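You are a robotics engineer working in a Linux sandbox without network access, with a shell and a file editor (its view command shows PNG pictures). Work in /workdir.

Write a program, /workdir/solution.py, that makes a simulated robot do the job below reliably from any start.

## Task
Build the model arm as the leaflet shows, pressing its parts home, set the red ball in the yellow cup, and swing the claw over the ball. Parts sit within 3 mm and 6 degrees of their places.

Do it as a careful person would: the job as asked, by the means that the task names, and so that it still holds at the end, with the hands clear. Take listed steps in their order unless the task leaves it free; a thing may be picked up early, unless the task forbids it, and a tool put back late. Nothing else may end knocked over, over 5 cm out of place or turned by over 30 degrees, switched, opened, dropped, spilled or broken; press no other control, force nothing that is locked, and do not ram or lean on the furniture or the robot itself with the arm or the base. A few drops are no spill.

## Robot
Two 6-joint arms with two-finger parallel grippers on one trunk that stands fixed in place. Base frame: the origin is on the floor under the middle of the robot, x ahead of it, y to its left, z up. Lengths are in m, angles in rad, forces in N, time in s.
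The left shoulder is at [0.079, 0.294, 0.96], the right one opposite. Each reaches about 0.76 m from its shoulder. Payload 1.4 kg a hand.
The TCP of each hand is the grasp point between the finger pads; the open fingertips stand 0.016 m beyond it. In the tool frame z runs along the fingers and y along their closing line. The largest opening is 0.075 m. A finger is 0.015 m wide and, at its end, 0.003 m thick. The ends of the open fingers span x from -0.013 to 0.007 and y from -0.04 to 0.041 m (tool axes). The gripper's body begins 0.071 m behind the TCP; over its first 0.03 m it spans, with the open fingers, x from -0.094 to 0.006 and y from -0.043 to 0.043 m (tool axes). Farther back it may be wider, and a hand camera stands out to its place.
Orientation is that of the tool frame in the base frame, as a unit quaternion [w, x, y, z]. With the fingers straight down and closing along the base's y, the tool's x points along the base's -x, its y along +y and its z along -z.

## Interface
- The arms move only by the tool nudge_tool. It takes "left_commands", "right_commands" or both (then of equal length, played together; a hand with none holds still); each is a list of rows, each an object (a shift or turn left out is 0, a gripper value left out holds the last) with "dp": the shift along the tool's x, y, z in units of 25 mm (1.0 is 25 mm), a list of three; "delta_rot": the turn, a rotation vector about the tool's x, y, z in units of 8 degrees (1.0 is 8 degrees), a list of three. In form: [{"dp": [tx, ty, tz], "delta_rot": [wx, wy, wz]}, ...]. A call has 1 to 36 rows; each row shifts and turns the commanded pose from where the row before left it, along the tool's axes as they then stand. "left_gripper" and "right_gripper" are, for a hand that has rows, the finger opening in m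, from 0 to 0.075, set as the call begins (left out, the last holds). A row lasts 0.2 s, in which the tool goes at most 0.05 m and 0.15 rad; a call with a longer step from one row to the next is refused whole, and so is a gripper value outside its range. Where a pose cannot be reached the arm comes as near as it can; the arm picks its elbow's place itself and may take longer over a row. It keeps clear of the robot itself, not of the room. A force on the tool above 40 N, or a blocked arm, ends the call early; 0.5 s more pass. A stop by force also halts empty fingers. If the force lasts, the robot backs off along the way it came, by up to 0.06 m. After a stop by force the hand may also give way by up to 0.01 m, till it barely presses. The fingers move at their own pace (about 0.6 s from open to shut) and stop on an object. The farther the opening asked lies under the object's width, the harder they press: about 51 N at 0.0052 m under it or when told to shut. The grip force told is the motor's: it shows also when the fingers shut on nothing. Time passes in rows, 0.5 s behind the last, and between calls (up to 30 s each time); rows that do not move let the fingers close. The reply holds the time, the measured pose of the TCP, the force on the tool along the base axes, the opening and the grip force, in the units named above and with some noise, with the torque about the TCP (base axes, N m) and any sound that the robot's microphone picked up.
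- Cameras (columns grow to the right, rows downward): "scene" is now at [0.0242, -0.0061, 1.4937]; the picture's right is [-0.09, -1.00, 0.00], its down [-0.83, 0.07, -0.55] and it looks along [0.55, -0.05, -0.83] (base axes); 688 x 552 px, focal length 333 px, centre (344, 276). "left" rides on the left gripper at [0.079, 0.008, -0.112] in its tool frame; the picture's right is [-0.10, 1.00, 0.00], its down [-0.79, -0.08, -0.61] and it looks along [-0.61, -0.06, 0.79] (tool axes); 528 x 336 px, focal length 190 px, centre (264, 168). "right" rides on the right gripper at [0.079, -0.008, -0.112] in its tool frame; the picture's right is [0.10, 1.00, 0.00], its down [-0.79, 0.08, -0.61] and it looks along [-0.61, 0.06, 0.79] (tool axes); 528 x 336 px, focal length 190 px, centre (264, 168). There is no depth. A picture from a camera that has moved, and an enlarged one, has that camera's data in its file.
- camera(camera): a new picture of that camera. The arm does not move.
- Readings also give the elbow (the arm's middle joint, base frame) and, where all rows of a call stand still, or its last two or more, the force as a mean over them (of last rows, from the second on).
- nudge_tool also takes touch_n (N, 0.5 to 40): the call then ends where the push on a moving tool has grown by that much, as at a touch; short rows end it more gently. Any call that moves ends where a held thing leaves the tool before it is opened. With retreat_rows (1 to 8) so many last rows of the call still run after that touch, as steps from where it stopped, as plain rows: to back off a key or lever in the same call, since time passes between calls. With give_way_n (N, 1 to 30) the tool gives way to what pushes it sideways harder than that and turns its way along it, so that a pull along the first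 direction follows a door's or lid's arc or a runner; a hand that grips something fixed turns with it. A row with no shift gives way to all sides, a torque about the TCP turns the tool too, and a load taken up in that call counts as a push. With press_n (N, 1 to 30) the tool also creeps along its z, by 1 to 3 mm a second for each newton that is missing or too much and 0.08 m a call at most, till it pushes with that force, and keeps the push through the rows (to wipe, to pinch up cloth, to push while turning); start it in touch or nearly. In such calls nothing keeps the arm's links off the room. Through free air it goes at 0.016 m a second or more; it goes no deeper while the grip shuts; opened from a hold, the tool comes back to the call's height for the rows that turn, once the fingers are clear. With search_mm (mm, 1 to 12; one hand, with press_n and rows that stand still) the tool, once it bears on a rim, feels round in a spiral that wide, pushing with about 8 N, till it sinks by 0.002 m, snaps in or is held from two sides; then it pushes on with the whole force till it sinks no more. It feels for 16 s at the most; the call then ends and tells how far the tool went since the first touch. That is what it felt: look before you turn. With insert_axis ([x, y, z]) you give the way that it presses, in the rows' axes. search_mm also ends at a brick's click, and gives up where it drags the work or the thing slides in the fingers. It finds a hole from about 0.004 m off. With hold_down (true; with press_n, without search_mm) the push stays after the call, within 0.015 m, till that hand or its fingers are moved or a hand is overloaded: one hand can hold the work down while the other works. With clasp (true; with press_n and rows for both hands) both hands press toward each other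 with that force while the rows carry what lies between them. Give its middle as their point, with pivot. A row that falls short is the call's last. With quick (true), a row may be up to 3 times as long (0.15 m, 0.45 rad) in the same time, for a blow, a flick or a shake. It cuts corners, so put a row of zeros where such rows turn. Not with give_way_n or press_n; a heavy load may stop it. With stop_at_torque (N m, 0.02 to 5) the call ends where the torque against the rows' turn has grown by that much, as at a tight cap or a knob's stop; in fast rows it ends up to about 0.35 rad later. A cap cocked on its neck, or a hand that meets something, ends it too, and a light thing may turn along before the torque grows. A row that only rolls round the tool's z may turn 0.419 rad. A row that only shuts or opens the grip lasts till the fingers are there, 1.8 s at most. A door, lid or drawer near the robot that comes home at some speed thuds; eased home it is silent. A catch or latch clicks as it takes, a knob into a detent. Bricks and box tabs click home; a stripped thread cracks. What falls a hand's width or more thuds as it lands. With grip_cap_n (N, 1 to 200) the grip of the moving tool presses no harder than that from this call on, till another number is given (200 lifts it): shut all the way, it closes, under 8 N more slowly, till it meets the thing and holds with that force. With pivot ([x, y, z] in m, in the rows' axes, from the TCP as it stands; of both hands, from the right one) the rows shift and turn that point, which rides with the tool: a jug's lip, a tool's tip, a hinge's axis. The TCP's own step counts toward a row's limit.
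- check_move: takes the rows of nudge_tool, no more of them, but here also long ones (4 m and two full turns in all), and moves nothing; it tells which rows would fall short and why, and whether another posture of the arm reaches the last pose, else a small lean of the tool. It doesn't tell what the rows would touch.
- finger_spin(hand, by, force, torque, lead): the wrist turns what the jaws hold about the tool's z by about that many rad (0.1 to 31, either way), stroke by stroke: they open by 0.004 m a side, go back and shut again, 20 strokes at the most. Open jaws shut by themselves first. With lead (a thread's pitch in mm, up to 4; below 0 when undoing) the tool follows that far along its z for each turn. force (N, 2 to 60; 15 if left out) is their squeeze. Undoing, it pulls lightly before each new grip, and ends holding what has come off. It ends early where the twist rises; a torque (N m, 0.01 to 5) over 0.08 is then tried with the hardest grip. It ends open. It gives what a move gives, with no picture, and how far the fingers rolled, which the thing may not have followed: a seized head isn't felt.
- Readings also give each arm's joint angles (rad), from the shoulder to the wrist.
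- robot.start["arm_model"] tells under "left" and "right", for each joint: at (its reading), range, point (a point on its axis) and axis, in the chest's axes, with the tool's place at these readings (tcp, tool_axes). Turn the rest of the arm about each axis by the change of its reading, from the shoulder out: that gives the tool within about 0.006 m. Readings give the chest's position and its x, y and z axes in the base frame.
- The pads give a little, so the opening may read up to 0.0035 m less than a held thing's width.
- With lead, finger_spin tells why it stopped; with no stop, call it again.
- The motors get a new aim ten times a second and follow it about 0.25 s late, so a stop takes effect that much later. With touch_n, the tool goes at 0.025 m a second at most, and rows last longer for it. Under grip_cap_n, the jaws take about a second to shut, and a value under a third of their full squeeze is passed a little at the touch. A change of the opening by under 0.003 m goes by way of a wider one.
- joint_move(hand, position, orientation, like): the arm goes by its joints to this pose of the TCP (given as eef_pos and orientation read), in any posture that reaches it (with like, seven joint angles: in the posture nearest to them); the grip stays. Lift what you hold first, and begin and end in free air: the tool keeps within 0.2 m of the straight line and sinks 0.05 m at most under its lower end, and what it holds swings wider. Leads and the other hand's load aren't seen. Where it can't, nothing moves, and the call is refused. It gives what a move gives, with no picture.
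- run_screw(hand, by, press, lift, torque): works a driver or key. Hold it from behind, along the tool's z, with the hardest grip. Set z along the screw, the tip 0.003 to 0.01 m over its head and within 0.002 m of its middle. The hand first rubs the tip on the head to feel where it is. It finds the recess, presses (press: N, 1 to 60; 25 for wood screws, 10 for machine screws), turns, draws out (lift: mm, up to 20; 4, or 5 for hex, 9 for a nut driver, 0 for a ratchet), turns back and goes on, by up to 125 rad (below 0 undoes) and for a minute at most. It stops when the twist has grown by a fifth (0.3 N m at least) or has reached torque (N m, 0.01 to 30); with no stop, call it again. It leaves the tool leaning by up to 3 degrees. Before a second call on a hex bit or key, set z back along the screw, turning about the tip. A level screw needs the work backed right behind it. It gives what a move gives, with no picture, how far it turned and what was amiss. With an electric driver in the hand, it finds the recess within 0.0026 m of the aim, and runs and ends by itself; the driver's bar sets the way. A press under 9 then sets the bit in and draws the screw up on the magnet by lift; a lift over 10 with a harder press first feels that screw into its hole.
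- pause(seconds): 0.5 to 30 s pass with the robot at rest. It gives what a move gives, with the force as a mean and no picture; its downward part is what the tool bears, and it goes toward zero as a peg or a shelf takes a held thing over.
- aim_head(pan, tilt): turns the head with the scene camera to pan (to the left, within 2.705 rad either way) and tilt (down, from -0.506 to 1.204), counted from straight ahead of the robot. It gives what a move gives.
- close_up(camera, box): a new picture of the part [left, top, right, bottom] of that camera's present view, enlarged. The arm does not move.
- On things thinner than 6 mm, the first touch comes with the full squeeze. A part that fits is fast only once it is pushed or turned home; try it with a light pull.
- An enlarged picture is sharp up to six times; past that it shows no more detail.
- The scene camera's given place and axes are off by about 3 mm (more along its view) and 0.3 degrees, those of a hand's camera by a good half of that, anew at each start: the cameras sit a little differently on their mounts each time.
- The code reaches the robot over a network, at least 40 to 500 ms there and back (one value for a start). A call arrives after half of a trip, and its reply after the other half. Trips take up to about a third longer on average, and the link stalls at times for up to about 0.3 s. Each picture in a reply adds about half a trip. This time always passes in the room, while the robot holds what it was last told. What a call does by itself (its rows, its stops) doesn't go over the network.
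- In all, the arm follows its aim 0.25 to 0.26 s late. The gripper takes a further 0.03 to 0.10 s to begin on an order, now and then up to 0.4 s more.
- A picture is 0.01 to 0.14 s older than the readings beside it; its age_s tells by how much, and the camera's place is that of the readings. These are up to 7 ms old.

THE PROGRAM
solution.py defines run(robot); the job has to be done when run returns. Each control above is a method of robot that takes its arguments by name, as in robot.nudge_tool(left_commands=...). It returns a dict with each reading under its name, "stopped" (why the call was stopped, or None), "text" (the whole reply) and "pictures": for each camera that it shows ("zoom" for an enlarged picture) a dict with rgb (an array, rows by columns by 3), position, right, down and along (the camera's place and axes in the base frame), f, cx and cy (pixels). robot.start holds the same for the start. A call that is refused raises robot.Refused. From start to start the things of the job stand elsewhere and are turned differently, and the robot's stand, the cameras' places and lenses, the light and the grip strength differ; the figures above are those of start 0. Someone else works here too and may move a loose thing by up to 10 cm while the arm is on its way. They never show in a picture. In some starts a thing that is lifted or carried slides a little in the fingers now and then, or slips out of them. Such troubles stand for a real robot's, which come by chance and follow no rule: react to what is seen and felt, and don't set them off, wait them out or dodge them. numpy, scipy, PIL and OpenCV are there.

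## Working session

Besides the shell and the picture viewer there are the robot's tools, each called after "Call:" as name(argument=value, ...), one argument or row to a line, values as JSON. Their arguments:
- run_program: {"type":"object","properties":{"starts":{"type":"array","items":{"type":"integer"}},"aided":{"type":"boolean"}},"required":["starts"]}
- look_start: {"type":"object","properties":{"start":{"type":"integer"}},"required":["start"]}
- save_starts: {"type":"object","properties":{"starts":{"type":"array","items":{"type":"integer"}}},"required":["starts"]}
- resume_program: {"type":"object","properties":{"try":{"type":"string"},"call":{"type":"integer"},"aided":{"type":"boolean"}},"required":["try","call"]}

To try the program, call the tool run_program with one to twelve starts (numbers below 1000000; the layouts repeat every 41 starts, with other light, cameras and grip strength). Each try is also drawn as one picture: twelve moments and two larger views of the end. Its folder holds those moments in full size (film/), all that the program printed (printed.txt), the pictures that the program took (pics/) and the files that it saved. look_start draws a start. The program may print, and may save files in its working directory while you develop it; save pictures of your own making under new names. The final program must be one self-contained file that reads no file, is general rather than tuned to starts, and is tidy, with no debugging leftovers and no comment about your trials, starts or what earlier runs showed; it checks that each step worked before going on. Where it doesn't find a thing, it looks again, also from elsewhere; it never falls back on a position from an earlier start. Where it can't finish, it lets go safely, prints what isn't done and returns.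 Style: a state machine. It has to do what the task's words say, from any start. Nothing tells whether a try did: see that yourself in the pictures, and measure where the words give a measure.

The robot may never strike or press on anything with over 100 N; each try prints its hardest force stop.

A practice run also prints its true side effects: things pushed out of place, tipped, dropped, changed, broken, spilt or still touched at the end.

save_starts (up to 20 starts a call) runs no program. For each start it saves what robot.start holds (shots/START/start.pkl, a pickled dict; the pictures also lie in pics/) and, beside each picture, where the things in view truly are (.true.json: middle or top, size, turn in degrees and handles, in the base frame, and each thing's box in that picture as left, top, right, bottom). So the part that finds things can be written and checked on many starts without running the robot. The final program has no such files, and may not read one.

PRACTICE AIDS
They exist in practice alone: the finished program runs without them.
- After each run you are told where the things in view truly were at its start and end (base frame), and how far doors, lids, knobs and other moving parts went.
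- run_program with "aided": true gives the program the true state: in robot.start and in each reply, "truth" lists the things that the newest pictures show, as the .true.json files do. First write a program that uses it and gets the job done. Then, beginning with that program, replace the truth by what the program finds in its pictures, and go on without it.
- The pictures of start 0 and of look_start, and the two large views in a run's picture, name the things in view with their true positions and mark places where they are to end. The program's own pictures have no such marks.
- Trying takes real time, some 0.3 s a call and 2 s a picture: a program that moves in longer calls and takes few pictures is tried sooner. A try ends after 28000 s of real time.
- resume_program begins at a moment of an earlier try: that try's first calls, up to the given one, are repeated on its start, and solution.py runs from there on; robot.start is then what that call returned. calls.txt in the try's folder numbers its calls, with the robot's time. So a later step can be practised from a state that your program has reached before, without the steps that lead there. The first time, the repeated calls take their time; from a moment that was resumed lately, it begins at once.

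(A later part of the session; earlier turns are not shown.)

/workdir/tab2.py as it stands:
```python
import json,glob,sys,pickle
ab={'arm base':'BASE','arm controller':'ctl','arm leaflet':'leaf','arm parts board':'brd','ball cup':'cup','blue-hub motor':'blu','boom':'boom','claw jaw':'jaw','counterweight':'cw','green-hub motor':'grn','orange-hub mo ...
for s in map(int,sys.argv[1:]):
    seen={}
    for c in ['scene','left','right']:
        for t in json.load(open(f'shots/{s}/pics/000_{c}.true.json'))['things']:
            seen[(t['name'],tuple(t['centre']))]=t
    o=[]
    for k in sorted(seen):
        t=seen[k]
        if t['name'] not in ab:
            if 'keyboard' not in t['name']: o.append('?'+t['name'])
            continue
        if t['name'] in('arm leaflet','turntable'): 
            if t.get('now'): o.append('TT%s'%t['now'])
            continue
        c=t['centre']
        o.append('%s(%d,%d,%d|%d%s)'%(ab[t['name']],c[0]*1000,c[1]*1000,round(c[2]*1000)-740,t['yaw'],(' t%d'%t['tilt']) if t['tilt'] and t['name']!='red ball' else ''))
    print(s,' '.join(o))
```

```bash
cd /workdir && cat dev/cad.py dev/cad.json dev/vis.py dev/lib0.py dev/mont.py
```

```text
import json,os
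P=dict(
 m_gx=30,m_gy=13,m_gz=14,m_gr=1.2,m_wx=29,m_wy=12,m_wz0=12,m_wr=3,m_hx=15,m_hz=16,m_hr=11.5,m_hy=14,m_hd=3,m_x0=-24,m_dx=8,m_z=5.5,m_p0=-10,m_p1=12,
 c_gz=14,c_wx=23,c_wy=37,c_wz0=12,c_wr=3,c_dx=17.5,c_d0=5,c_d1=30,c_s=4.8,c_sy=-8,c_r0=-22.5,c_r1=-17.5,c_t0=8.8,c_t1=16.5,
 s_f0=-32.5,s_f1=15.5,s_fz=10,s_t0=0.5,s_t1=32.5,s_ty=11,s_tz=68,s_p0=8.5,s_p1=24.5,s_by=8,s_b0=-28,s_b1=-6,s_b2=6,s_b3=28,s_hx=-13,s_hz=17.5,s_dx=5,s_dz=8.1,
 b_x1=81,b_y=10,b_z=14,b_hz=16,b_h0=0,b_pin=-91.5,b_p0=-33,b_p1=-9,b_jx=94,b_jd=6,b_jy=13,b_hx=-96,b_hz2=7,b_top=44,b_pegh=10,
 u_in=15,w_r=14.8,w_h=3.5,
 j_y0=-10,j_y1=10,j_z=16,j_x=6,j_a0=9,j_a1=14,j_a2=9,j_a3=3,j_b0=29,j_b1=6,j_b2=20,j_b3=-2,j_c0=36,j_c1=-22,j_c2=25,j_c3=-22,j_d0=24,j_d1=-51,j_d2=20,j_d3=-49,
 a_z=10,a_dy=74,a_dr=2.2,a_cx=-118,a_cy=24,a_m0=8,a_m1=48,a_my=-50,a_ux=115,a_ur=4.5,a_uh=8,a_pegh=10,
 t_r=34,t_z=20,t_z0=16,t_g=35.5,t_p0=-12,t_p1=20,t_pegh=10,t_a0=22,t_a1=32,t_aw=6,
 d_x=13,d_y=22,d_z=53,d_ox=152,d_oy=36,d_rim=8,d_w=4,
)
if os.path.exists('dev/cad.json'): P.update(json.load(open('dev/cad.json')))
def build(n,P):
    globals().update(P); s=Shape()
    if n in('blue','green','orange'):
        s.box(-m_gx,m_gx,-m_gy,m_gy,0,m_gz,'grey',m_gr); s.box(-m_wx,m_wx,-m_wy,m_wy,m_wz0,32,'white',m_wr)
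        s.prism(ring(m_hx,m_hz,m_hr),-m_hy,m_hy,n,0.3,SIDE_VIEW); s.side_marks([(m_hx,m_hz)],m_hy,m_hd,'dot')
        s.side_marks([(m_x0+i*m_dx,m_z) for i in range(3)],m_gy)
        if n=='orange': s.peg(m_p0,0,32); s.peg(m_p1,0,32)
    if n=='controller':
        s.box(-24,24,-38,38,0,c_gz,'grey',1.2); s.box(-c_wx,c_wx,-c_wy,c_wy,c_wz0,32,'white',c_wr)
        s.mark(rectangle(-c_dx,c_dx,c_d0,c_d1),32,'grey'); s.mark(rectangle(-c_s,c_s,c_sy-c_s,c_sy+c_s),32,'orange'); s.mark(rectangle(-c_s,c_s,c_r0,c_r1),32,'grey')
        s.mark([(c_t0,c_sy-c_s),(c_t1,c_sy),(c_t0,c_sy+c_s)],32,'silver'); s.mark([(-c_t0,c_sy+c_s),(-c_t1,c_sy),(-c_t0,c_sy-c_s)],32,'silver')
    if n=='strut':
        s.box(s_f0,s_f1,-12,12,0,s_fz,'grey',1); s.box(s_t0,s_t1,-s_ty,s_ty,s_tz,75,'silver',1); s.peg(s_p0,0,75); s.peg(s_p1,0,75)
        s.prism([(s_b0,10),(s_b1,10),(s_b3,68),(s_b2,68)],-s_by,s_by,'white',0,SIDE_VIEW); s.side_marks([(s_hx+i*s_dx,s_hz+i*s_dz) for i in range(6)],s_by)
    if n=='boom':
        s.box(-107,b_x1,-b_y,b_y,0,b_z,'white',0.6); s.box(b_x1,107,-22,22,b_h0,b_hz,'orange',0.8)
        s.peg(b_pin,0,b_z,b_top-b_z); s.peg(b_p0,0,b_z,b_pegh); s.peg(b_p1,0,b_z,b_pegh)
        for a in(-1,1):
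            for b in(-1,1): s.peg(b_jx+a*b_jd,b*b_jy,b_hz,b_pegh,2.25)
        s.side_marks([(b_hx+10*i,b_hz2) for i in range(18) if i not in(5,6,7)],b_y)
    if n=='cup':
        s.prism(ring(0,0,20,36),0,20,'yellow',0.5); s.mark(ring(0,0,u_in,36),20,'amber')
    if n=='weight':
        s.prism(ring(0,0,w_r,36),0,11,'steel',0.5); s.mark(ring(0,0,w_h,16),11,'grey')
    if n=='jaw':
        s.box(-12,12,j_y0,j_y1,0,j_z,'silver',0.8); ax=np.array([EY,EZ,EX]).T
        o=[(j_a0,j_a1),(j_b0,j_b1),(j_c0,j_c1),(j_d0,j_d1)]; i=[(j_a2,j_a3),(j_b2,j_b3),(j_c2,j_c3),(j_d2,j_d3)]
        for k in range(3): s.prism([o[k],i[k],i[k+1],o[k+1]],-j_x,j_x,'silver',0,ax)
    if n=='base':
        s.spacing=3; s.box(-150,150,-80,80,0,a_z,'slate',1.5)
        for i in range(29):
            for y in(-a_dy,a_dy): s.mark(ring(-140+10*i,y,a_dr,8),a_z,'black')
        for x,y in((a_cx,a_cy),(a_cx,-a_cy),(a_m0,a_my),(a_m1,a_my)): s.peg(x,y,a_z,a_pegh)
        s.peg(a_ux,0,a_z,a_uh,a_ur)
        s.prism(ring(-45,0,t_g,36),a_z,t_z0,'black'); s.prism(ring(-45,0,t_r,48),t_z0,t_z,'silver',0.6)
        c,d=np.cos(55*DEG),np.sin(55*DEG)
        for p in(t_p0,t_p1): s.peg(-45+c*p,d*p,t_z,t_pegh)
        s.mark([(-45+c*x-d*y,d*x+c*y) for x,y in((t_a0,-t_aw),(t_a1,0),(t_a0,t_aw))],t_z,'orange')
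    if n=='stand':
        s.box(-d_x,d_x,-d_y,d_y,0,d_z,'beige',0.6)
        for a in(-1,1):
            for b in(-1,1): s.peg(a*b_jd,b*b_jy,d_z,b_pegh,2.25)
    return s.done()
{"m_gx": 30, "m_gy": 13.957842634847212, "m_gz": 15.304016983032668, "m_gr": 1.2, "m_wx": 29.07841953930202, "m_wy": 13.47877325239698, "m_wz0": 14.261951788217237, "m_wr": 3.761390069360757, "m_hx": 15.018209889269269, "m_hz": 18.10126196939101, "m_hr": 11.482752218351253, "m_hy": 14.943388247340794, "m_hd": 2.9203167227787916, "m_x0": -23.114011961390332, "m_dx": 8.015641221631824, "m_z": 6.744223971829813, "m_p0": -11.085314827403828, "m_p1": 10.9759503757452, "c_gz": 16.197836896402993, "c_wx": 24.064492486678123, "c_wy": 38.01839179459477, "c_wz0": 16.124145292682737, "c_wr": 2.747209564421201, "c_dx": 17.756936803872883, "c_d0": 3.496354477040082, "c_d1": 29.679451769685205, "c_s": 4.833124862547251, "c_sy": -9.02343144837927, "c_r0": -23.74936442576978, "c_r1": -18.89525996800085, "c_t0": 8.814737402658759, "c_t1": 16.861881112813286, "s_f0": -32.5, "s_f1": 15.35076152012689, "s_fz": 12.985839970321484, "s_t0": 0.7892078359860415, "s_t1": 32.5, "s_ty": 10.919899465628905, "s_tz": 67.53915958435199, "s_p0": 8.720005100013008, "s_p1": 24.68124068658812, "s_by": 10.120242818395642, "s_b0": -29.994449239798744, "s_b1": -8.201765675090003, "s_b2": 6.237853864631236, "s_b3": 28.30258519127573, "s_hx": -12.607679140141018, "s_hz": 20.257010972179124, "s_dx": 5.051777121183525, "s_dz": 8.102885966112582, "b_x1": 80.93775466176176, "b_y": 10.09543620860351, "b_z": 15.240084253211911, "b_hz": 15.420066012424204, "b_h0": 0, "b_pin": -91.23259673034535, "b_p0": -33.202044880466644, "b_p1": -9.042142064197439, "b_jx": 94.08809055824155, "b_jd": 6.01917021382848, "b_jy": 13.149321637690873, "b_hx": -99.03852238297304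, "b_hz2": 7.772557665317801, "b_top": 44, "b_pegh": 10.68074328489186, "u_in": 14.999889023203727, "w_r": 14.950305748220305, "w_h": 4.093024892488525, "j_y0": -10, "j_y1": 7.843262710732228, "j_z": 15.937565409484787, "j_x": 5.714596649159792, "j_a0": 8.742425727759272, "j_a1": 14.701195870915802, "j_a2": 8.719602579111275, "j_a3": 2.436991380103808, "j_b0": 25.520115275116805, "j_b1": 6.631833544721987, "j_b2": 19.733085584051917, "j_b3": -3.1471149935178535, "j_c0": 38.38376749067855, "j_c1": -19.478198358967482, "j_c2": 25.769806416218138, "j_c3": -21.70715782086777, "j_d0": 23.881660510561964, "j_d1": -50.37604230537749, "j_d2": 20.035471403023124, "j_d3": -47.72657646079292, "a_z": 10, "a_dy": 74.43671770201118, "a_dr": 1.9684589967039803, "a_cx": -119.24653379765752, "a_cy": 24.12985968726914, "a_m0": 7.983216507961256, "a_m1": 47.99192875781272, "a_my": -50.165224798907744, "a_ux": 115.16093136082287, "a_ur": 4.771188623628715, "a_uh": 7.614931280532373, "a_pegh": 9.570212210619356, "t_r": 33.137093023604606, "t_z": 21.696911683764476, "t_z0": 16.44857559704777, "t_g": 35.06734399014957, "t_p0": -15.98377444457047, "t_p1": 16.239539184136497, "t_pegh": 9.528363385285838, "t_a0": 21.19095739424045, "t_a1": 31.448793187401254, "t_aw": 6.28430737834931, "d_x": 13.120753043824937, "d_y": 22.175321416008778, "d_z": 51.54625644694717, "d_ox": 152, "d_oy": 36, "d_rim": 8, "d_w": 4}import sys,json,pickle,glob,os
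for f in ('a_geometry','b_shapes','d_vision'): exec(open(f'/workdir/src/{f}.py').read())
exec(open('/workdir/dev/cad.py').read())
sys.path.insert(0,'/workdir/dev')
from mont import mont
np.set_printoptions(precision=2,suppress=True,linewidth=200)
def load(fn):
    p=json.load(open(fn+'.json')); p['rgb']=cv2.imread(fn+'.png')[:,:,::-1].copy(); return View(p)
def draw(v,bodies,others=(),s=2,crop=None,im=None):
    o=Outline(v,bodies,others,most=4000)
    im=cv2.resize(v.rgb[:,:,::-1],None,fx=s,fy=s,interpolation=cv2.INTER_CUBIC)
    for p,sg in zip(o.pixels,o.signed): cv2.circle(im,tuple(np.round(((p+.5)*s-.5)*16).astype(int)),14,(0,255,0) if sg else (255,0,255),-1,cv2.LINE_AA,4)
    if crop and len(o):
        a=np.maximum((o.pixels.min(0)-crop)*s,0).astype(int); b=((o.pixels.max(0)+crop)*s).astype(int); im=im[a[1]:b[1],a[0]:b[0]]
    return im
def mosaic(run):
    vs=[load(f[:-4]) for f in sorted(glob.glob(run+'/pics/*zoom.png'))[:8]]
    c=np.max([v.centre for v in vs],0); off=[np.rint(c-v.centre).astype(int) for v in vs]
    size=np.max(off,0)+vs[0].size; im=np.zeros((size[1],size[0],3),np.uint8)
    for v,o in zip(vs,off): im[o[1]:o[1]+v.size[1],o[0]:o[0]+v.size[0]]=v.rgb
    v=vs[0]; v.rgb=im; v.centre=c; v.size=size; return v
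def truth(run):
    seen={}
    for tr in pickle.load(open(run+'/truth.pkl','rb')):
        for t in tr:
            if 'key' not in t['name']: seen[(t['name'],tuple(t['centre']))]=t
    return list(seen.values())
import numpy as np, pickle, time
from scipy.spatial.transform import Rotation as Rot
np.set_printoptions(precision=4,suppress=True,linewidth=200)
def pose(R=None,p=(0,0,0)):
    T=np.eye(4)
    if R is not None: T[:3,:3]=R
    T[:3,3]=p; return T
def rv(v): return Rot.from_rotvec(v).as_matrix()
def lg(R): return Rot.from_matrix(R).as_rotvec()
def read(r,h):
    w,x,y,z=r[h+'_orientation']
    return pose(Rot.from_quat([x,y,z,w]).as_matrix(),r[h+'_eef_pos'])
def quat(T):
    x,y,z,w=Rot.from_matrix(T[:3,:3]).as_quat(); return [w,x,y,z]
DOWN=np.diag([-1.,1,-1])
def tool(p,yaw=0,tilt=0):
    return pose(rv([0,0,np.radians(yaw)])@rv([0,-np.radians(tilt),0])@DOWN,p)
def rows(A,B,step=0.03,turn=0.12):
    w=lg(A[:3,:3].T@B[:3,:3]); d=B[:3,3]-A[:3,3]
    n=int(max(1,np.ceil(np.linalg.norm(d)/step),np.ceil(np.linalg.norm(w)/turn)))
    return [{'dp':list((A[:3,:3]@rv(w*i/n)).T@d/n/0.025),'delta_rot':list(w/n/np.radians(8))} for i in range(n)]
def err(A,B):
    return 'dp %s dr %s'%(np.round((B[:3,3]-A[:3,3])*1000,1),np.round(np.degrees(lg(B[:3,:3]@A[:3,:3].T)),1))
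class Bot:
    def __init__(s,robot):
        s.robot=robot; s.r=robot.start; s.cmd={h:read(s.r,h) for h in('left','right')}; s.log=[]
    def go(s,h,T,step=0.03,grip=None,hold=0,**k):
        rr=rows(s.cmd[h],T,step)+[{}]*hold
        if grip is not None: k[h+'_gripper']=grip
        while rr:
            s.r=s.robot.nudge_tool(**{h+'_commands':rr[:36]},**k); rr=rr[36:]
        s.cmd[h]=T.copy(); return s.r
    def at(s,h): return read(s.r,h)
    def pic(s,c,box=None):
        s.r=s.robot.camera(camera=c) if box is None else s.robot.close_up(camera=c,box=box)
        p=dict(s.r['pictures']['zoom' if box else c]); p['cam']=c; p['r']={k:v for k,v in s.r.items() if k not in('pictures','text')}
        s.log.append(p); return p
    def save(s): pickle.dump(s.log,open('log.pkl','wb'))
def Rx(a): c,s=np.cos(a),np.sin(a); return np.array([[1,0,0],[0,c,-s],[0,s,c]])
def Ry(a): c,s=np.cos(a),np.sin(a); return np.array([[c,0,s],[0,1,0],[-s,0,c]])
def Rz(a): c,s=np.cos(a),np.sin(a); return np.array([[c,-s,0],[s,c,0],[0,0,1]])
class Kin:
    def __init__(s,start,h):
        m=start['arm_model'][h]; T=np.eye(4); s.ax=[];s.pt=[];s.rng=[]
        off=np.array(start['chest position']); off=np.array([0,0,off[2]])
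        for a,p,q,rg in zip(m['axis'],m['point'],m['at'],m['range']):
            a=np.array(a);p=np.array(p)+off
            if not a.any(): continue
            a=a/np.linalg.norm(a)
            s.pt.append(T[:3,:3]@p+T[:3,3]); s.ax.append(np.round(T[:3,:3]@a)); s.rng.append(rg)
            r=rv(-q*a); T=T@pose(r,p-r@p)
        s.M=pose(np.round(T[:3,:3]@np.array(m['tool_axes']).T),T[:3,:3]@(m['tcp']+off)+T[:3,3])
        s.rng=np.array(s.rng)
    def fk(s,q,jac=False):
        T=np.eye(4);A=[];P=[]
        for a,p,x in zip(s.ax,s.pt,q):
            A.append(T[:3,:3]@a);P.append(T[:3,:3]@p+T[:3,3])
            r=rv(a*x);T=T@pose(r,p-r@p)
        T=T@s.M
        if not jac: return T
        A=np.array(A);P=np.array(P)
        return T,np.vstack([np.cross(A,T[:3,3]-P).T,A.T])
    def ik(s,T,q):
        q=np.array(q,float)
        for i in range(50):
            F,J=s.fk(q,True); e=np.r_[T[:3,3]-F[:3,3],lg(T[:3,:3]@F[:3,:3].T)]
            if np.abs(e).max()<1e-7: break
            d=np.linalg.solve(J.T@J+1e-8*np.eye(6),J.T@e); q+=d*min(1,0.3/np.abs(d).max())
        return q
def jq(r,h): return np.delete(r[h+'_joint angles'],2)
def proj(p,X):
    d=np.array(X)-p['position']; z=d@p['along']
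    return np.stack([p['cx']+p['f']*(d@p['right'])/z, p['cy']+p['f']*(d@p['down'])/z],-1)
import sys,cv2,numpy as np
def mont(ims,cols,scale=1.0,out='/tmp/m.png'):
    ims=[cv2.imread(i) if isinstance(i,str) else i for i in ims]
    H=max(i.shape[0] for i in ims);W=max(i.shape[1] for i in ims)
    ims=[cv2.copyMakeBorder(i,0,H-i.shape[0],0,W-i.shape[1],0) for i in ims]
    while len(ims)%cols: ims.append(ims[0]*0)
    m=np.vstack([np.hstack(ims[i:i+cols]) for i in range(0,len(ims),cols)])
    if scale!=1: m=cv2.resize(m,None,fx=scale,fy=scale,interpolation=cv2.INTER_AREA if scale<1 else cv2.INTER_CUBIC)
    cv2.imwrite(out,m)
if __name__=='__main__': mont(sys.argv[3:],int(sys.argv[1]),float(sys.argv[2]))
```

View /workdir/start0/pics/000_scene.png

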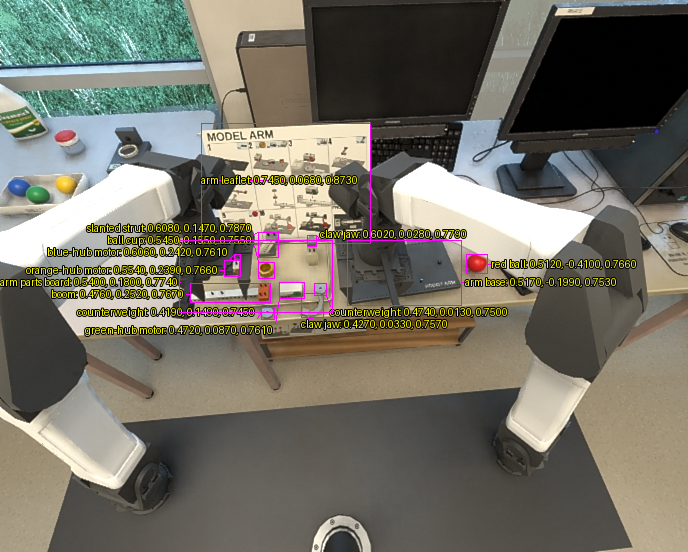

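```bash
cd /workdir && cat dev/ba.py dev/ba2.py solution.py | tail -120; ls runs/003_start0/pics runs/008_start0/pics; python3 tab2.py 2>/dev/null | head -60
```

```text
T0=[b.T.copy() for b in W]; C0=[v.T.copy() for v in V]
N=nk+6*len(W)+6*len(V)
for it,reach in enumerate([10,8,6,4,4,3,3,3]):
    S={n:build(n,P) for n in pref}
    D={(n,k):build(n,{**P,k:P[k]+1e-3}) for n in pref for k in keys if k[0] in pref[n]}
    for b in W: b.shape=S[b.name]
    H=np.zeros((N,N));g=np.zeros(N);tot=0;good=0;ss=0
    for vi,v in enumerate(V):
        o=Outline(v,W,[],most=3000); off,st=o.candidates(v,reach)
        bel=st*np.exp(-.5*(off/max(reach/2.5,1))**2); bel*=(o.weight/(bel.sum(1)+.2))[:,None]
        J=np.zeros((len(o),N)); J[:,nk+6*len(W)+6*vi:][:,:6]=-o.jacobian(v,v.eye)
        for bi,b in enumerate(W):
            m=o.body==bi
            if not m.any(): continue
            Jb=o.jacobian(v,b.T[:3,3])[m]; J[m,nk+6*bi:nk+6*bi+6]=Jb
            eye=apply(inverse(b.T),v.eye); p0=b.shape.contour(eye)[1]
            for ki,k in enumerate(keys):
                if (b.name,k) in D:
                    p1=D[b.name,k].contour(eye)[1]
                    if len(p1)==len(p0):
                        d=((p1-p0)[o.row[m]]@b.T[:3,:3].T)/1e-3
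                        if np.abs(d).max()<0.05: J[m,ki]=(Jb[:,:3]*d).sum(1)
        w=bel.sum(1); H+=(J.T*w)@J/2; g+=J.T@(bel*off).sum(1)/2; tot+=o.weight.sum(); good+=w.sum(); ss+=(bel*off**2).sum()
    for ki,k in enumerate(keys): H[ki,ki]+=1/2**2; g[ki]-=(P[k]-P0[k])/2**2
    for bi,b in enumerate(W):
        I=spread((2,2,.1),(.05,.05,2)) if b.name!='jaw' else spread((2,2,2),(2,2,2)); a=slice(nk+6*bi,nk+6*bi+6); H[a,a]+=I; g[a]-=I@gap(T0[bi],b.T)
    for vi,v in enumerate(V):
        I=spread(5,2) if v.hand else spread(4,.3); a=slice(nk+6*len(W)+6*vi,nk+6*len(W)+6*vi+6); H[a,a]+=I; g[a]-=I@gap(C0[vi],v.T)
    x=np.linalg.solve(H,g)
    for ki,k in enumerate(keys): P[k]+=x[ki]
    for bi,b in enumerate(W): b.T=twist(x[nk+6*bi:][:6],b.T[:3,3])@b.T
    for vi,v in enumerate(V): v.T=twist(x[nk+6*len(W)+6*vi:][:6],v.eye)@v.T
    print(it,round(good/tot,3),round(np.sqrt(ss/good),2),end='; ')
sd=np.sqrt(np.diag(np.linalg.inv(H)))
print(); print(' '.join('%s=%.1f%s'%(k,P[k],'?' if sd[i]>.3 else '') for i,k in enumerate(keys)))
json.dump(P,open('dev/cad.json','w'))
for b in W: b.shape=build(b.name,P)
pickle.dump((V,W),open('/tmp/ba.pkl','wb'))
import numpy as np, pickle, time
from scipy.spatial.transform import Rotation as Rot
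np.set_printoptions(precision=4,suppress=True,linewidth=200)
def pose(R=None,p=(0,0,0)):
    T=np.eye(4)
    if R is not None: T[:3,:3]=R
    T[:3,3]=p; return T
def rv(v): return Rot.from_rotvec(v).as_matrix()
def lg(R): return Rot.from_matrix(R).as_rotvec()
def read(r,h):
    w,x,y,z=r[h+'_orientation']
    return pose(Rot.from_quat([x,y,z,w]).as_matrix(),r[h+'_eef_pos'])
def quat(T):
    x,y,z,w=Rot.from_matrix(T[:3,:3]).as_quat(); return [w,x,y,z]
DOWN=np.diag([-1.,1,-1])
def tool(p,yaw=0,tilt=0):
    return pose(rv([0,0,np.radians(yaw)])@rv([0,-np.radians(tilt),0])@DOWN,p)
def rows(A,B,step=0.03,turn=0.12):
    w=lg(A[:3,:3].T@B[:3,:3]); d=B[:3,3]-A[:3,3]
    n=int(max(1,np.ceil(np.linalg.norm(d)/step),np.ceil(np.linalg.norm(w)/turn)))
    return [{'dp':list((A[:3,:3]@rv(w*i/n)).T@d/n/0.025),'delta_rot':list(w/n/np.radians(8))} for i in range(n)]
def err(A,B):
    return 'dp %s dr %s'%(np.round((B[:3,3]-A[:3,3])*1000,1),np.round(np.degrees(lg(B[:3,:3]@A[:3,:3].T)),1))
class Bot:
    def __init__(s,robot):
        s.robot=robot; s.r=robot.start; s.cmd={h:read(s.r,h) for h in('left','right')}; s.log=[]
    def go(s,h,T,step=0.03,grip=None,hold=0,**k):
        rr=rows(s.cmd[h],T,step)+[{}]*hold
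        if grip is not None: k[h+'_gripper']=grip
        while rr:
            s.r=s.robot.nudge_tool(**{h+'_commands':rr[:36]},**k); rr=rr[36:]
        s.cmd[h]=T.copy(); return s.r
    def at(s,h): return read(s.r,h)
    def pic(s,c,box=None):
        s.r=s.robot.camera(camera=c) if box is None else s.robot.close_up(camera=c,box=box)
        p=dict(s.r['pictures']['zoom' if box else c]); p['cam']=c; p['r']={k:v for k,v in s.r.items() if k not in('pictures','text')}
        s.log.append(p); return p
    def save(s): pickle.dump(s.log,open('log.pkl','wb'))
def Rx(a): c,s=np.cos(a),np.sin(a); return np.array([[1,0,0],[0,c,-s],[0,s,c]])
def Ry(a): c,s=np.cos(a),np.sin(a); return np.array([[c,0,s],[0,1,0],[-s,0,c]])
def Rz(a): c,s=np.cos(a),np.sin(a); return np.array([[c,-s,0],[s,c,0],[0,0,1]])
class Kin:
    def __init__(s,start,h):
        m=start['arm_model'][h]; T=np.eye(4); s.ax=[];s.pt=[];s.rng=[]
        off=np.array(start['chest position']); off=np.array([0,0,off[2]])
        for a,p,q,rg in zip(m['axis'],m['point'],m['at'],m['range']):
            a=np.array(a);p=np.array(p)+off
            if not a.any(): continue
            a=a/np.linalg.norm(a)
            s.pt.append(T[:3,:3]@p+T[:3,3]); s.ax.append(np.round(T[:3,:3]@a)); s.rng.append(rg)
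            r=rv(-q*a); T=T@pose(r,p-r@p)
        s.M=pose(np.round(T[:3,:3]@np.array(m['tool_axes']).T),T[:3,:3]@(m['tcp']+off)+T[:3,3])
        s.rng=np.array(s.rng)
    def fk(s,q,jac=False):
        T=np.eye(4);A=[];P=[]
        for a,p,x in zip(s.ax,s.pt,q):
            A.append(T[:3,:3]@a);P.append(T[:3,:3]@p+T[:3,3])
            r=rv(a*x);T=T@pose(r,p-r@p)
        T=T@s.M
        if not jac: return T
        A=np.array(A);P=np.array(P)
        return T,np.vstack([np.cross(A,T[:3,3]-P).T,A.T])
    def ik(s,T,q):
        q=np.array(q,float)
        for i in range(50):
            F,J=s.fk(q,True); e=np.r_[T[:3,3]-F[:3,3],lg(T[:3,:3]@F[:3,:3].T)]
            if np.abs(e).max()<1e-7: break
            d=np.linalg.solve(J.T@J+1e-8*np.eye(6),J.T@e); q+=d*min(1,0.3/np.abs(d).max())
        return q
def jq(r,h): return np.delete(r[h+'_joint angles'],2)
def proj(p,X):
    d=np.array(X)-p['position']; z=d@p['along']
    return np.stack([p['cx']+p['f']*(d@p['right'])/z, p['cy']+p['f']*(d@p['down'])/z],-1)
def run(robot):
    r=robot.joint_move(hand='left',position=[0.2,0.6,0.97],orientation=[0,0,1,0])
    r=robot.joint_move(hand='right',position=[0.2,-0.6,0.97],orientation=[0,0,1,0])
    r=robot.aim_head(pan=-0.04,tilt=0.98)
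    r=robot.camera(camera='scene'); tr=[r['truth']]
    for j in range(2):
        for i in range(4):
            r=robot.close_up(camera='scene',box=[80+i*137.6,190+j*110.4,80+(i+1)*137.6,190+(j+1)*110.4]); tr.append(r['truth'])
    pickle.dump(tr,open('truth.pkl','wb'))
runs/003_start0/pics:
000_left.json
000_left.png
000_right.json
000_right.png
000_scene.json
000_scene.png
004_scene.json
004_scene.png
005_zoom.json
005_zoom.png
006_zoom.json
006_zoom.png
007_zoom.json
007_zoom.png
008_zoom.json
008_zoom.png
009_zoom.json
009_zoom.png
011_scene.json
011_scene.png
012_zoom.json
012_zoom.png
013_zoom.json
013_zoom.png
014_zoom.json
014_zoom.png

runs/008_start0/pics:
000_left.json
000_left.png
000_right.json
000_right.png
000_scene.json
000_scene.png
004_left.json
004_left.png
005_zoom.json
005_zoom.png
007_left.json
007_left.png
008_zoom.json
008_zoom.png
011_left.json
011_left.png
012_zoom.json
012_zoom.png
014_left.json
014_left.png
015_zoom.json
015_zoom.png
018_left.json
018_left.png
019_zoom.json
019_zoom.png
021_left.json
021_left.png
022_zoom.json
022_zoom.png
025_left.json
025_left.png
026_zoom.json
026_zoom.png
028_left.json
028_left.png
029_zoom.json
029_zoom.png
031_left.json
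031_left.png
033_zoom.json
033_zoom.png
035_left.json
035_left.png
036_zoom.json
036_zoom.png
039_left.json
039_left.png
040_zoom.json
040_zoom.png
042_left.json
042_left.png
043_zoom.json
043_zoom.png
047_right.json
047_right.png
049_zoom.json
049_zoom.png
051_right.json
051_right.png
052_zoom.json
052_zoom.png
055_right.json
055_right.png
056_zoom.json
056_zoom.png
058_right.json
058_right.png
059_zoom.json
059_zoom.png
062_right.json
062_right.png
063_zoom.json
063_zoom.png
065_right.json
065_right.png
066_zoom.json
066_zoom.png
069_right.json
069_right.png
070_zoom.json
070_zoom.png
072_right.json
072_right.png
073_zoom.json
073_zoom.png
076_right.json
076_right.png
077_zoom.json
077_zoom.png
079_right.json
079_right.png
080_zoom.json
080_zoom.png
083_right.json
083_right.png
084_zoom.json
084_zoom.png
086_right.json
086_right.png
087_zoom.json
087_zoom.png
```

```bash
cd /workdir && python3 dev/mont.py 2 1.0 runs/003_start0/pics/00{5,6,7,8}_zoom.png && cp /tmp/m.png /tmp/m1.png && python3 dev/mont.py 3 1.0 runs/008_start0/pics/{004_left,005_zoom,011_left,047_right,049_zoom,058_right,059_zoom,072_right,073_zoom}.png
```

```text
(no output)
```

View /tmp/m1.png

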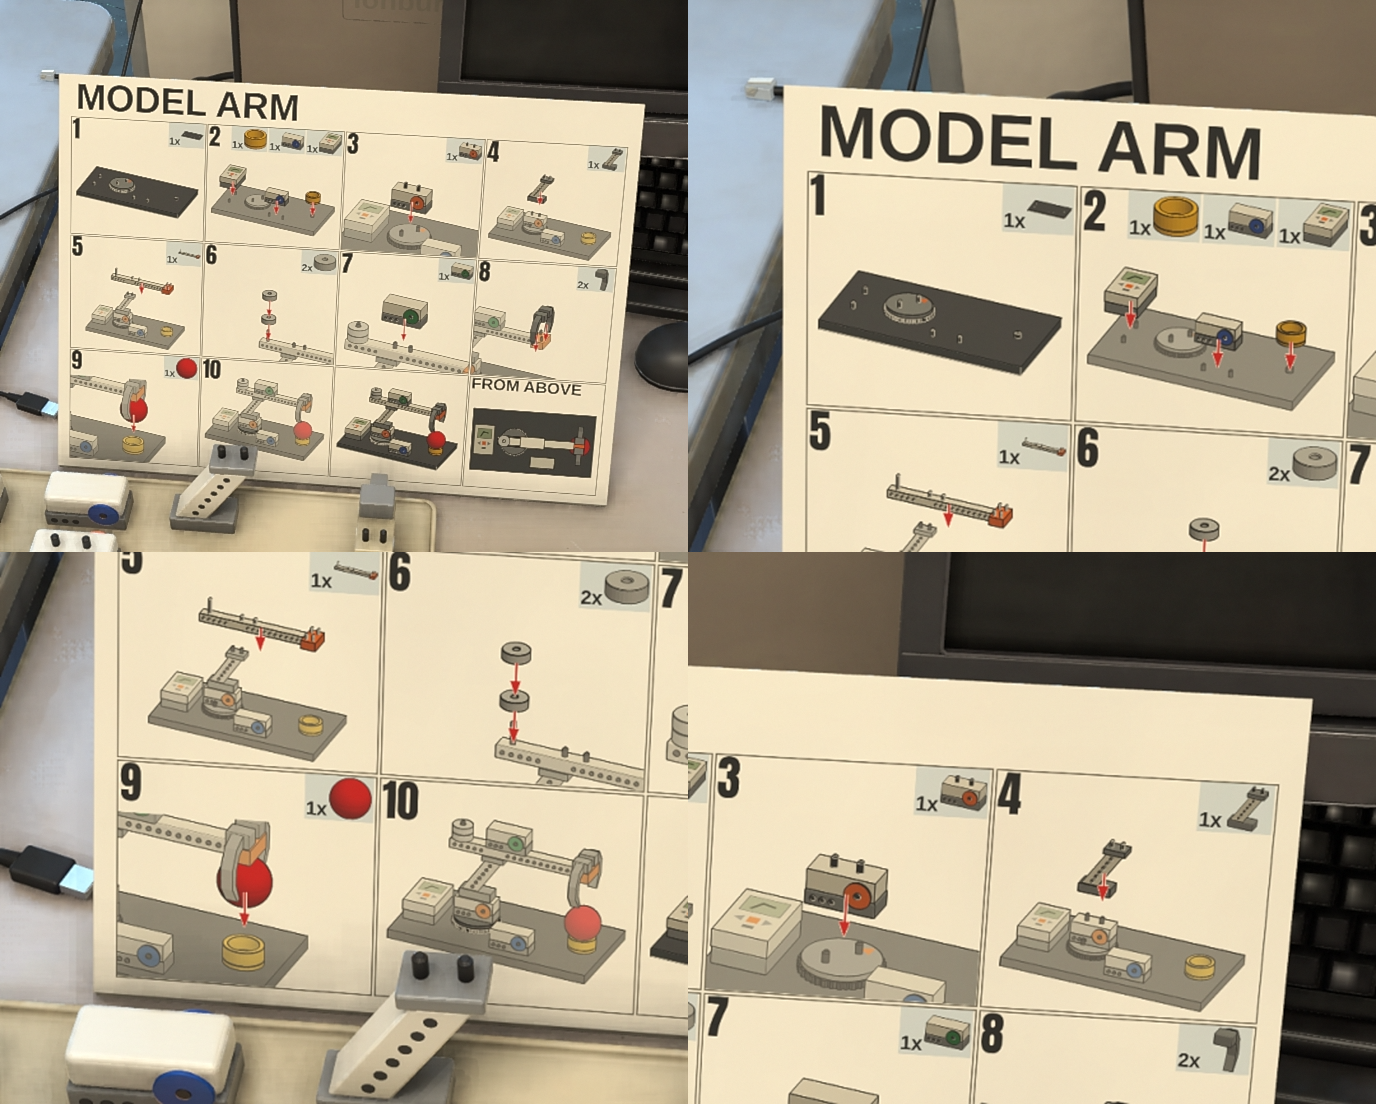

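View /tmp/m.png

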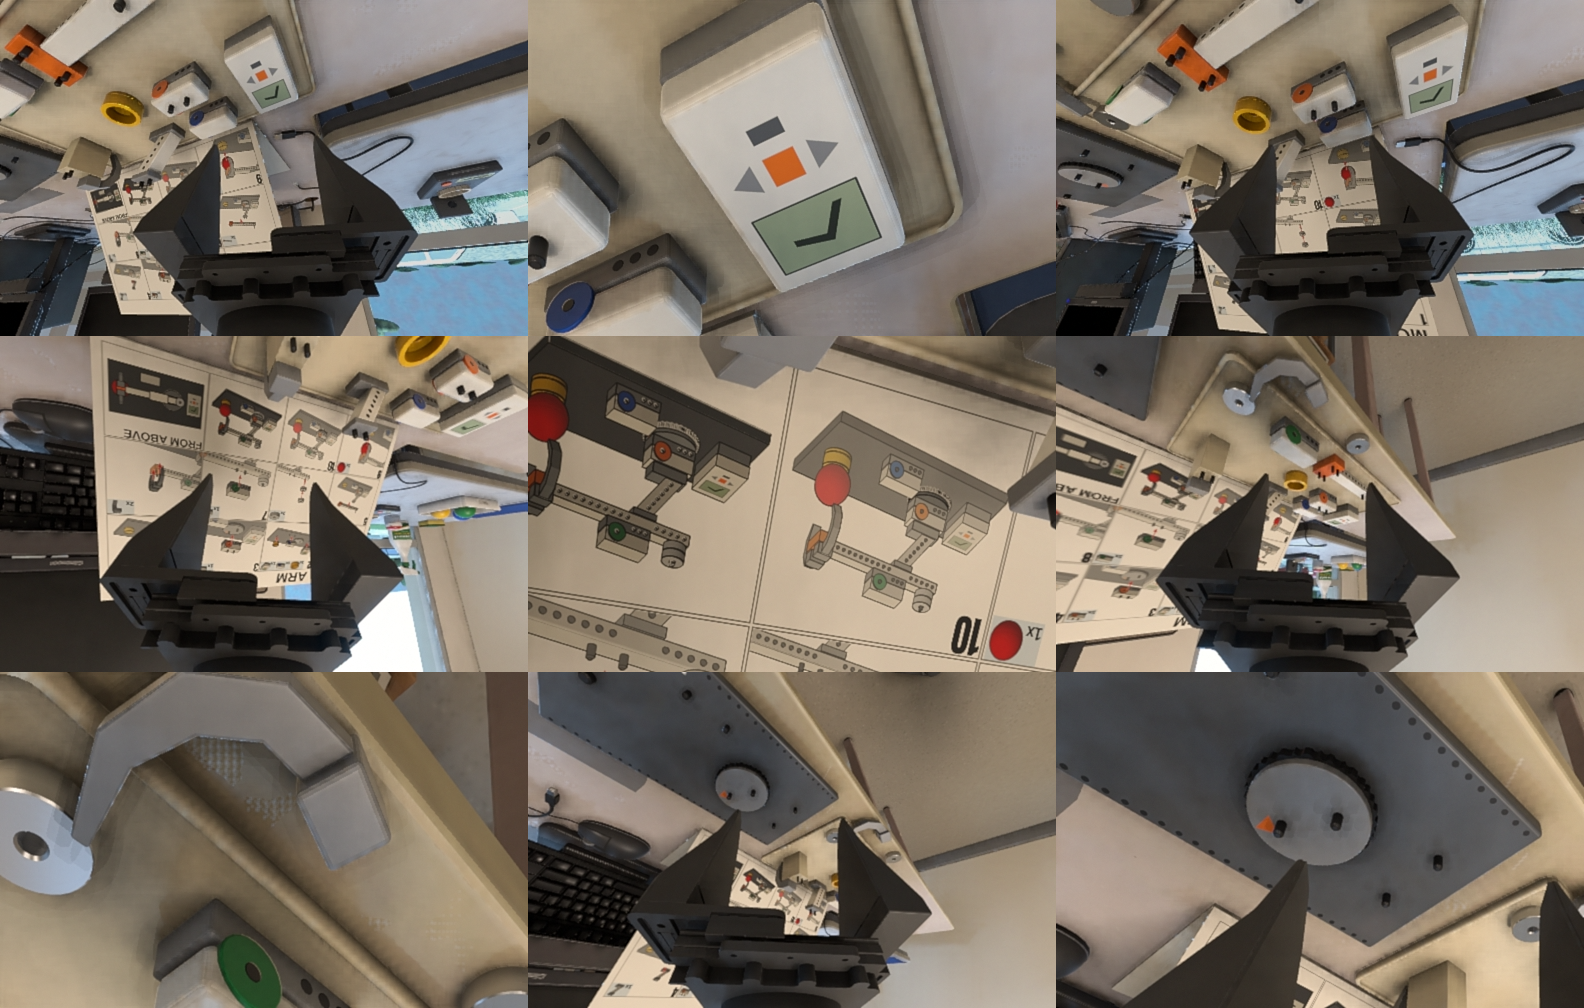

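```bash
cd /workdir && python3 dev/mont.py 2 1.0 runs/003_start0/pics/009_zoom.png runs/003_start0/pics/01{2,3,4}_zoom.png; cat dev/ba.py; head -12 dev/ba2.py; cat tab2.py; cat runs/009_start1/pics/005_zoom.json | head -50
```

```text
exec(open('dev/vis.py').read())
names='blue green orange controller strut boom cup weight jaw base stand'.split()
S={n:build(n,P) for n in names}
def B(n,x,y,z,yaw): return Body(n,S[n],flat_pose(x,y,z,yaw*DEG))
W=[B('controller',.575,.33,.745,-90),B('blue',.606,.242,.745,-90),B('orange',.554,.239,.745,-90),B('cup',.545,.155,.745,0),B('strut',.608,.147,.745,-90),B('boom',.476,.252,.745,-90),B('green',.472,.087,.745,-90),B('weight',.474,.013,.745,0),B('weight',.419,.149,.74,0),B('stand',.576,.028,.745,-90),B('jaw',.589,.028,.798,-90),B('base',.517,-.199,.74,-85.3)]
fns=[f'runs/003_start0/pics/{f}_zoom' for f in('012','013','014')]+[f[:-4] for f in sorted(glob.glob('runs/005_start0/pics/*zoom.png'))+sorted(glob.glob('runs/008_start0/pics/*zoom.png'))]
V=[]
for fn in fns:
    v=load(fn); hand='008_' in fn; T0=v.T.copy()
    st=np.r_[0,0,0,search_turn(v,W,[],(7 if hand else .8)*DEG)]
    f=Fit([v],W,[],v.eye.copy(),spread(10,4) if hand else spread(4,.4),(24,16,10,6,3) if hand else (10,6,3),st)
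    v.T=inverse(f.motion)@v.T
    if hand:
        tcp=T0[:3,3]+T0[:3,2]*0.135; d=apply(inverse(f.motion),tcp)-tcp
        print(fn[-8:],'cam',-f.step[:3]*1000,'tcp',d*1000,'turn',-f.step[3:]/DEG,round(f.match,2),f.count)
    if f.match>0.4 and f.count>80: v.fn=fn; v.hand=hand; V.append(v)
pickle.dump((V,W),open('/tmp/ba.pkl','wb'))
exec(open('dev/vis.py').read())
import scipy.sparse as sp
V,W=pickle.load(open(sys.argv[1] if len(sys.argv)>1 else '/tmp/ba.pkl','rb'))
pref={'blue':'m','green':'m','orange':'m','controller':'c','strut':'s','boom':'b','cup':'u','weight':'w','jaw':'j','base':'at','stand':'db'}
fixed={'m_gx','s_f0','s_t1','b_top','a_z','j_y0','b_h0','m_gr','d_ox','d_oy','d_rim','d_w'}
keys=[k for k in P if k not in fixed]; P0=dict(P); nk=len(keys)
T0=[b.T.copy() for b in W]; C0=[v.T.copy() for v in V]
N=nk+6*len(W)+6*len(V)
for it,reach in enumerate([10,8,6,4,4,3,3,3]):
    S={n:build(n,P) for n in pref}
    D={(n,k):build(n,{**P,k:P[k]+1e-3}) for n in pref for k in keys if k[0] in pref[n]}
    for b in W: b.shape=S[b.name]
import json,glob,sys,pickle
ab={'arm base':'BASE','arm controller':'ctl','arm leaflet':'leaf','arm parts board':'brd','ball cup':'cup','blue-hub motor':'blu','boom':'boom','claw jaw':'jaw','counterweight':'cw','green-hub motor':'grn','orange-hub motor':'org','red ball':'ball','slanted strut':'str','turntable':'tt'}
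for s in map(int,sys.argv[1:]):
    seen={}
    for c in ['scene','left','right']:
        for t in json.load(open(f'shots/{s}/pics/000_{c}.true.json'))['things']:
            seen[(t['name'],tuple(t['centre']))]=t
    o=[]
    for k in sorted(seen):
        t=seen[k]
        if t['name'] not in ab:
            if 'keyboard' not in t['name']: o.append('?'+t['name'])
            continue
        if t['name'] in('arm leaflet','turntable'): 
            if t.get('now'): o.append('TT%s'%t['now'])
            continue
        c=t['centre']
        o.append('%s(%d,%d,%d|%d%s)'%(ab[t['name']],c[0]*1000,c[1]*1000,round(c[2]*1000)-740,t['yaw'],(' t%d'%t['tilt']) if t['tilt'] and t['name']!='red ball' else ''))
    print(s,' '.join(o))
{"position": [0.0249, -0.0029, 1.4943], "right": [-0.0412, -0.9992, 0.0], "down": [-0.8291, 0.0342, -0.558], "along": [0.5575, -0.023, -0.8299], "f": 1697.3, "cx": 1320.0, "cy": 430.0, "age_s": 0.049}
```

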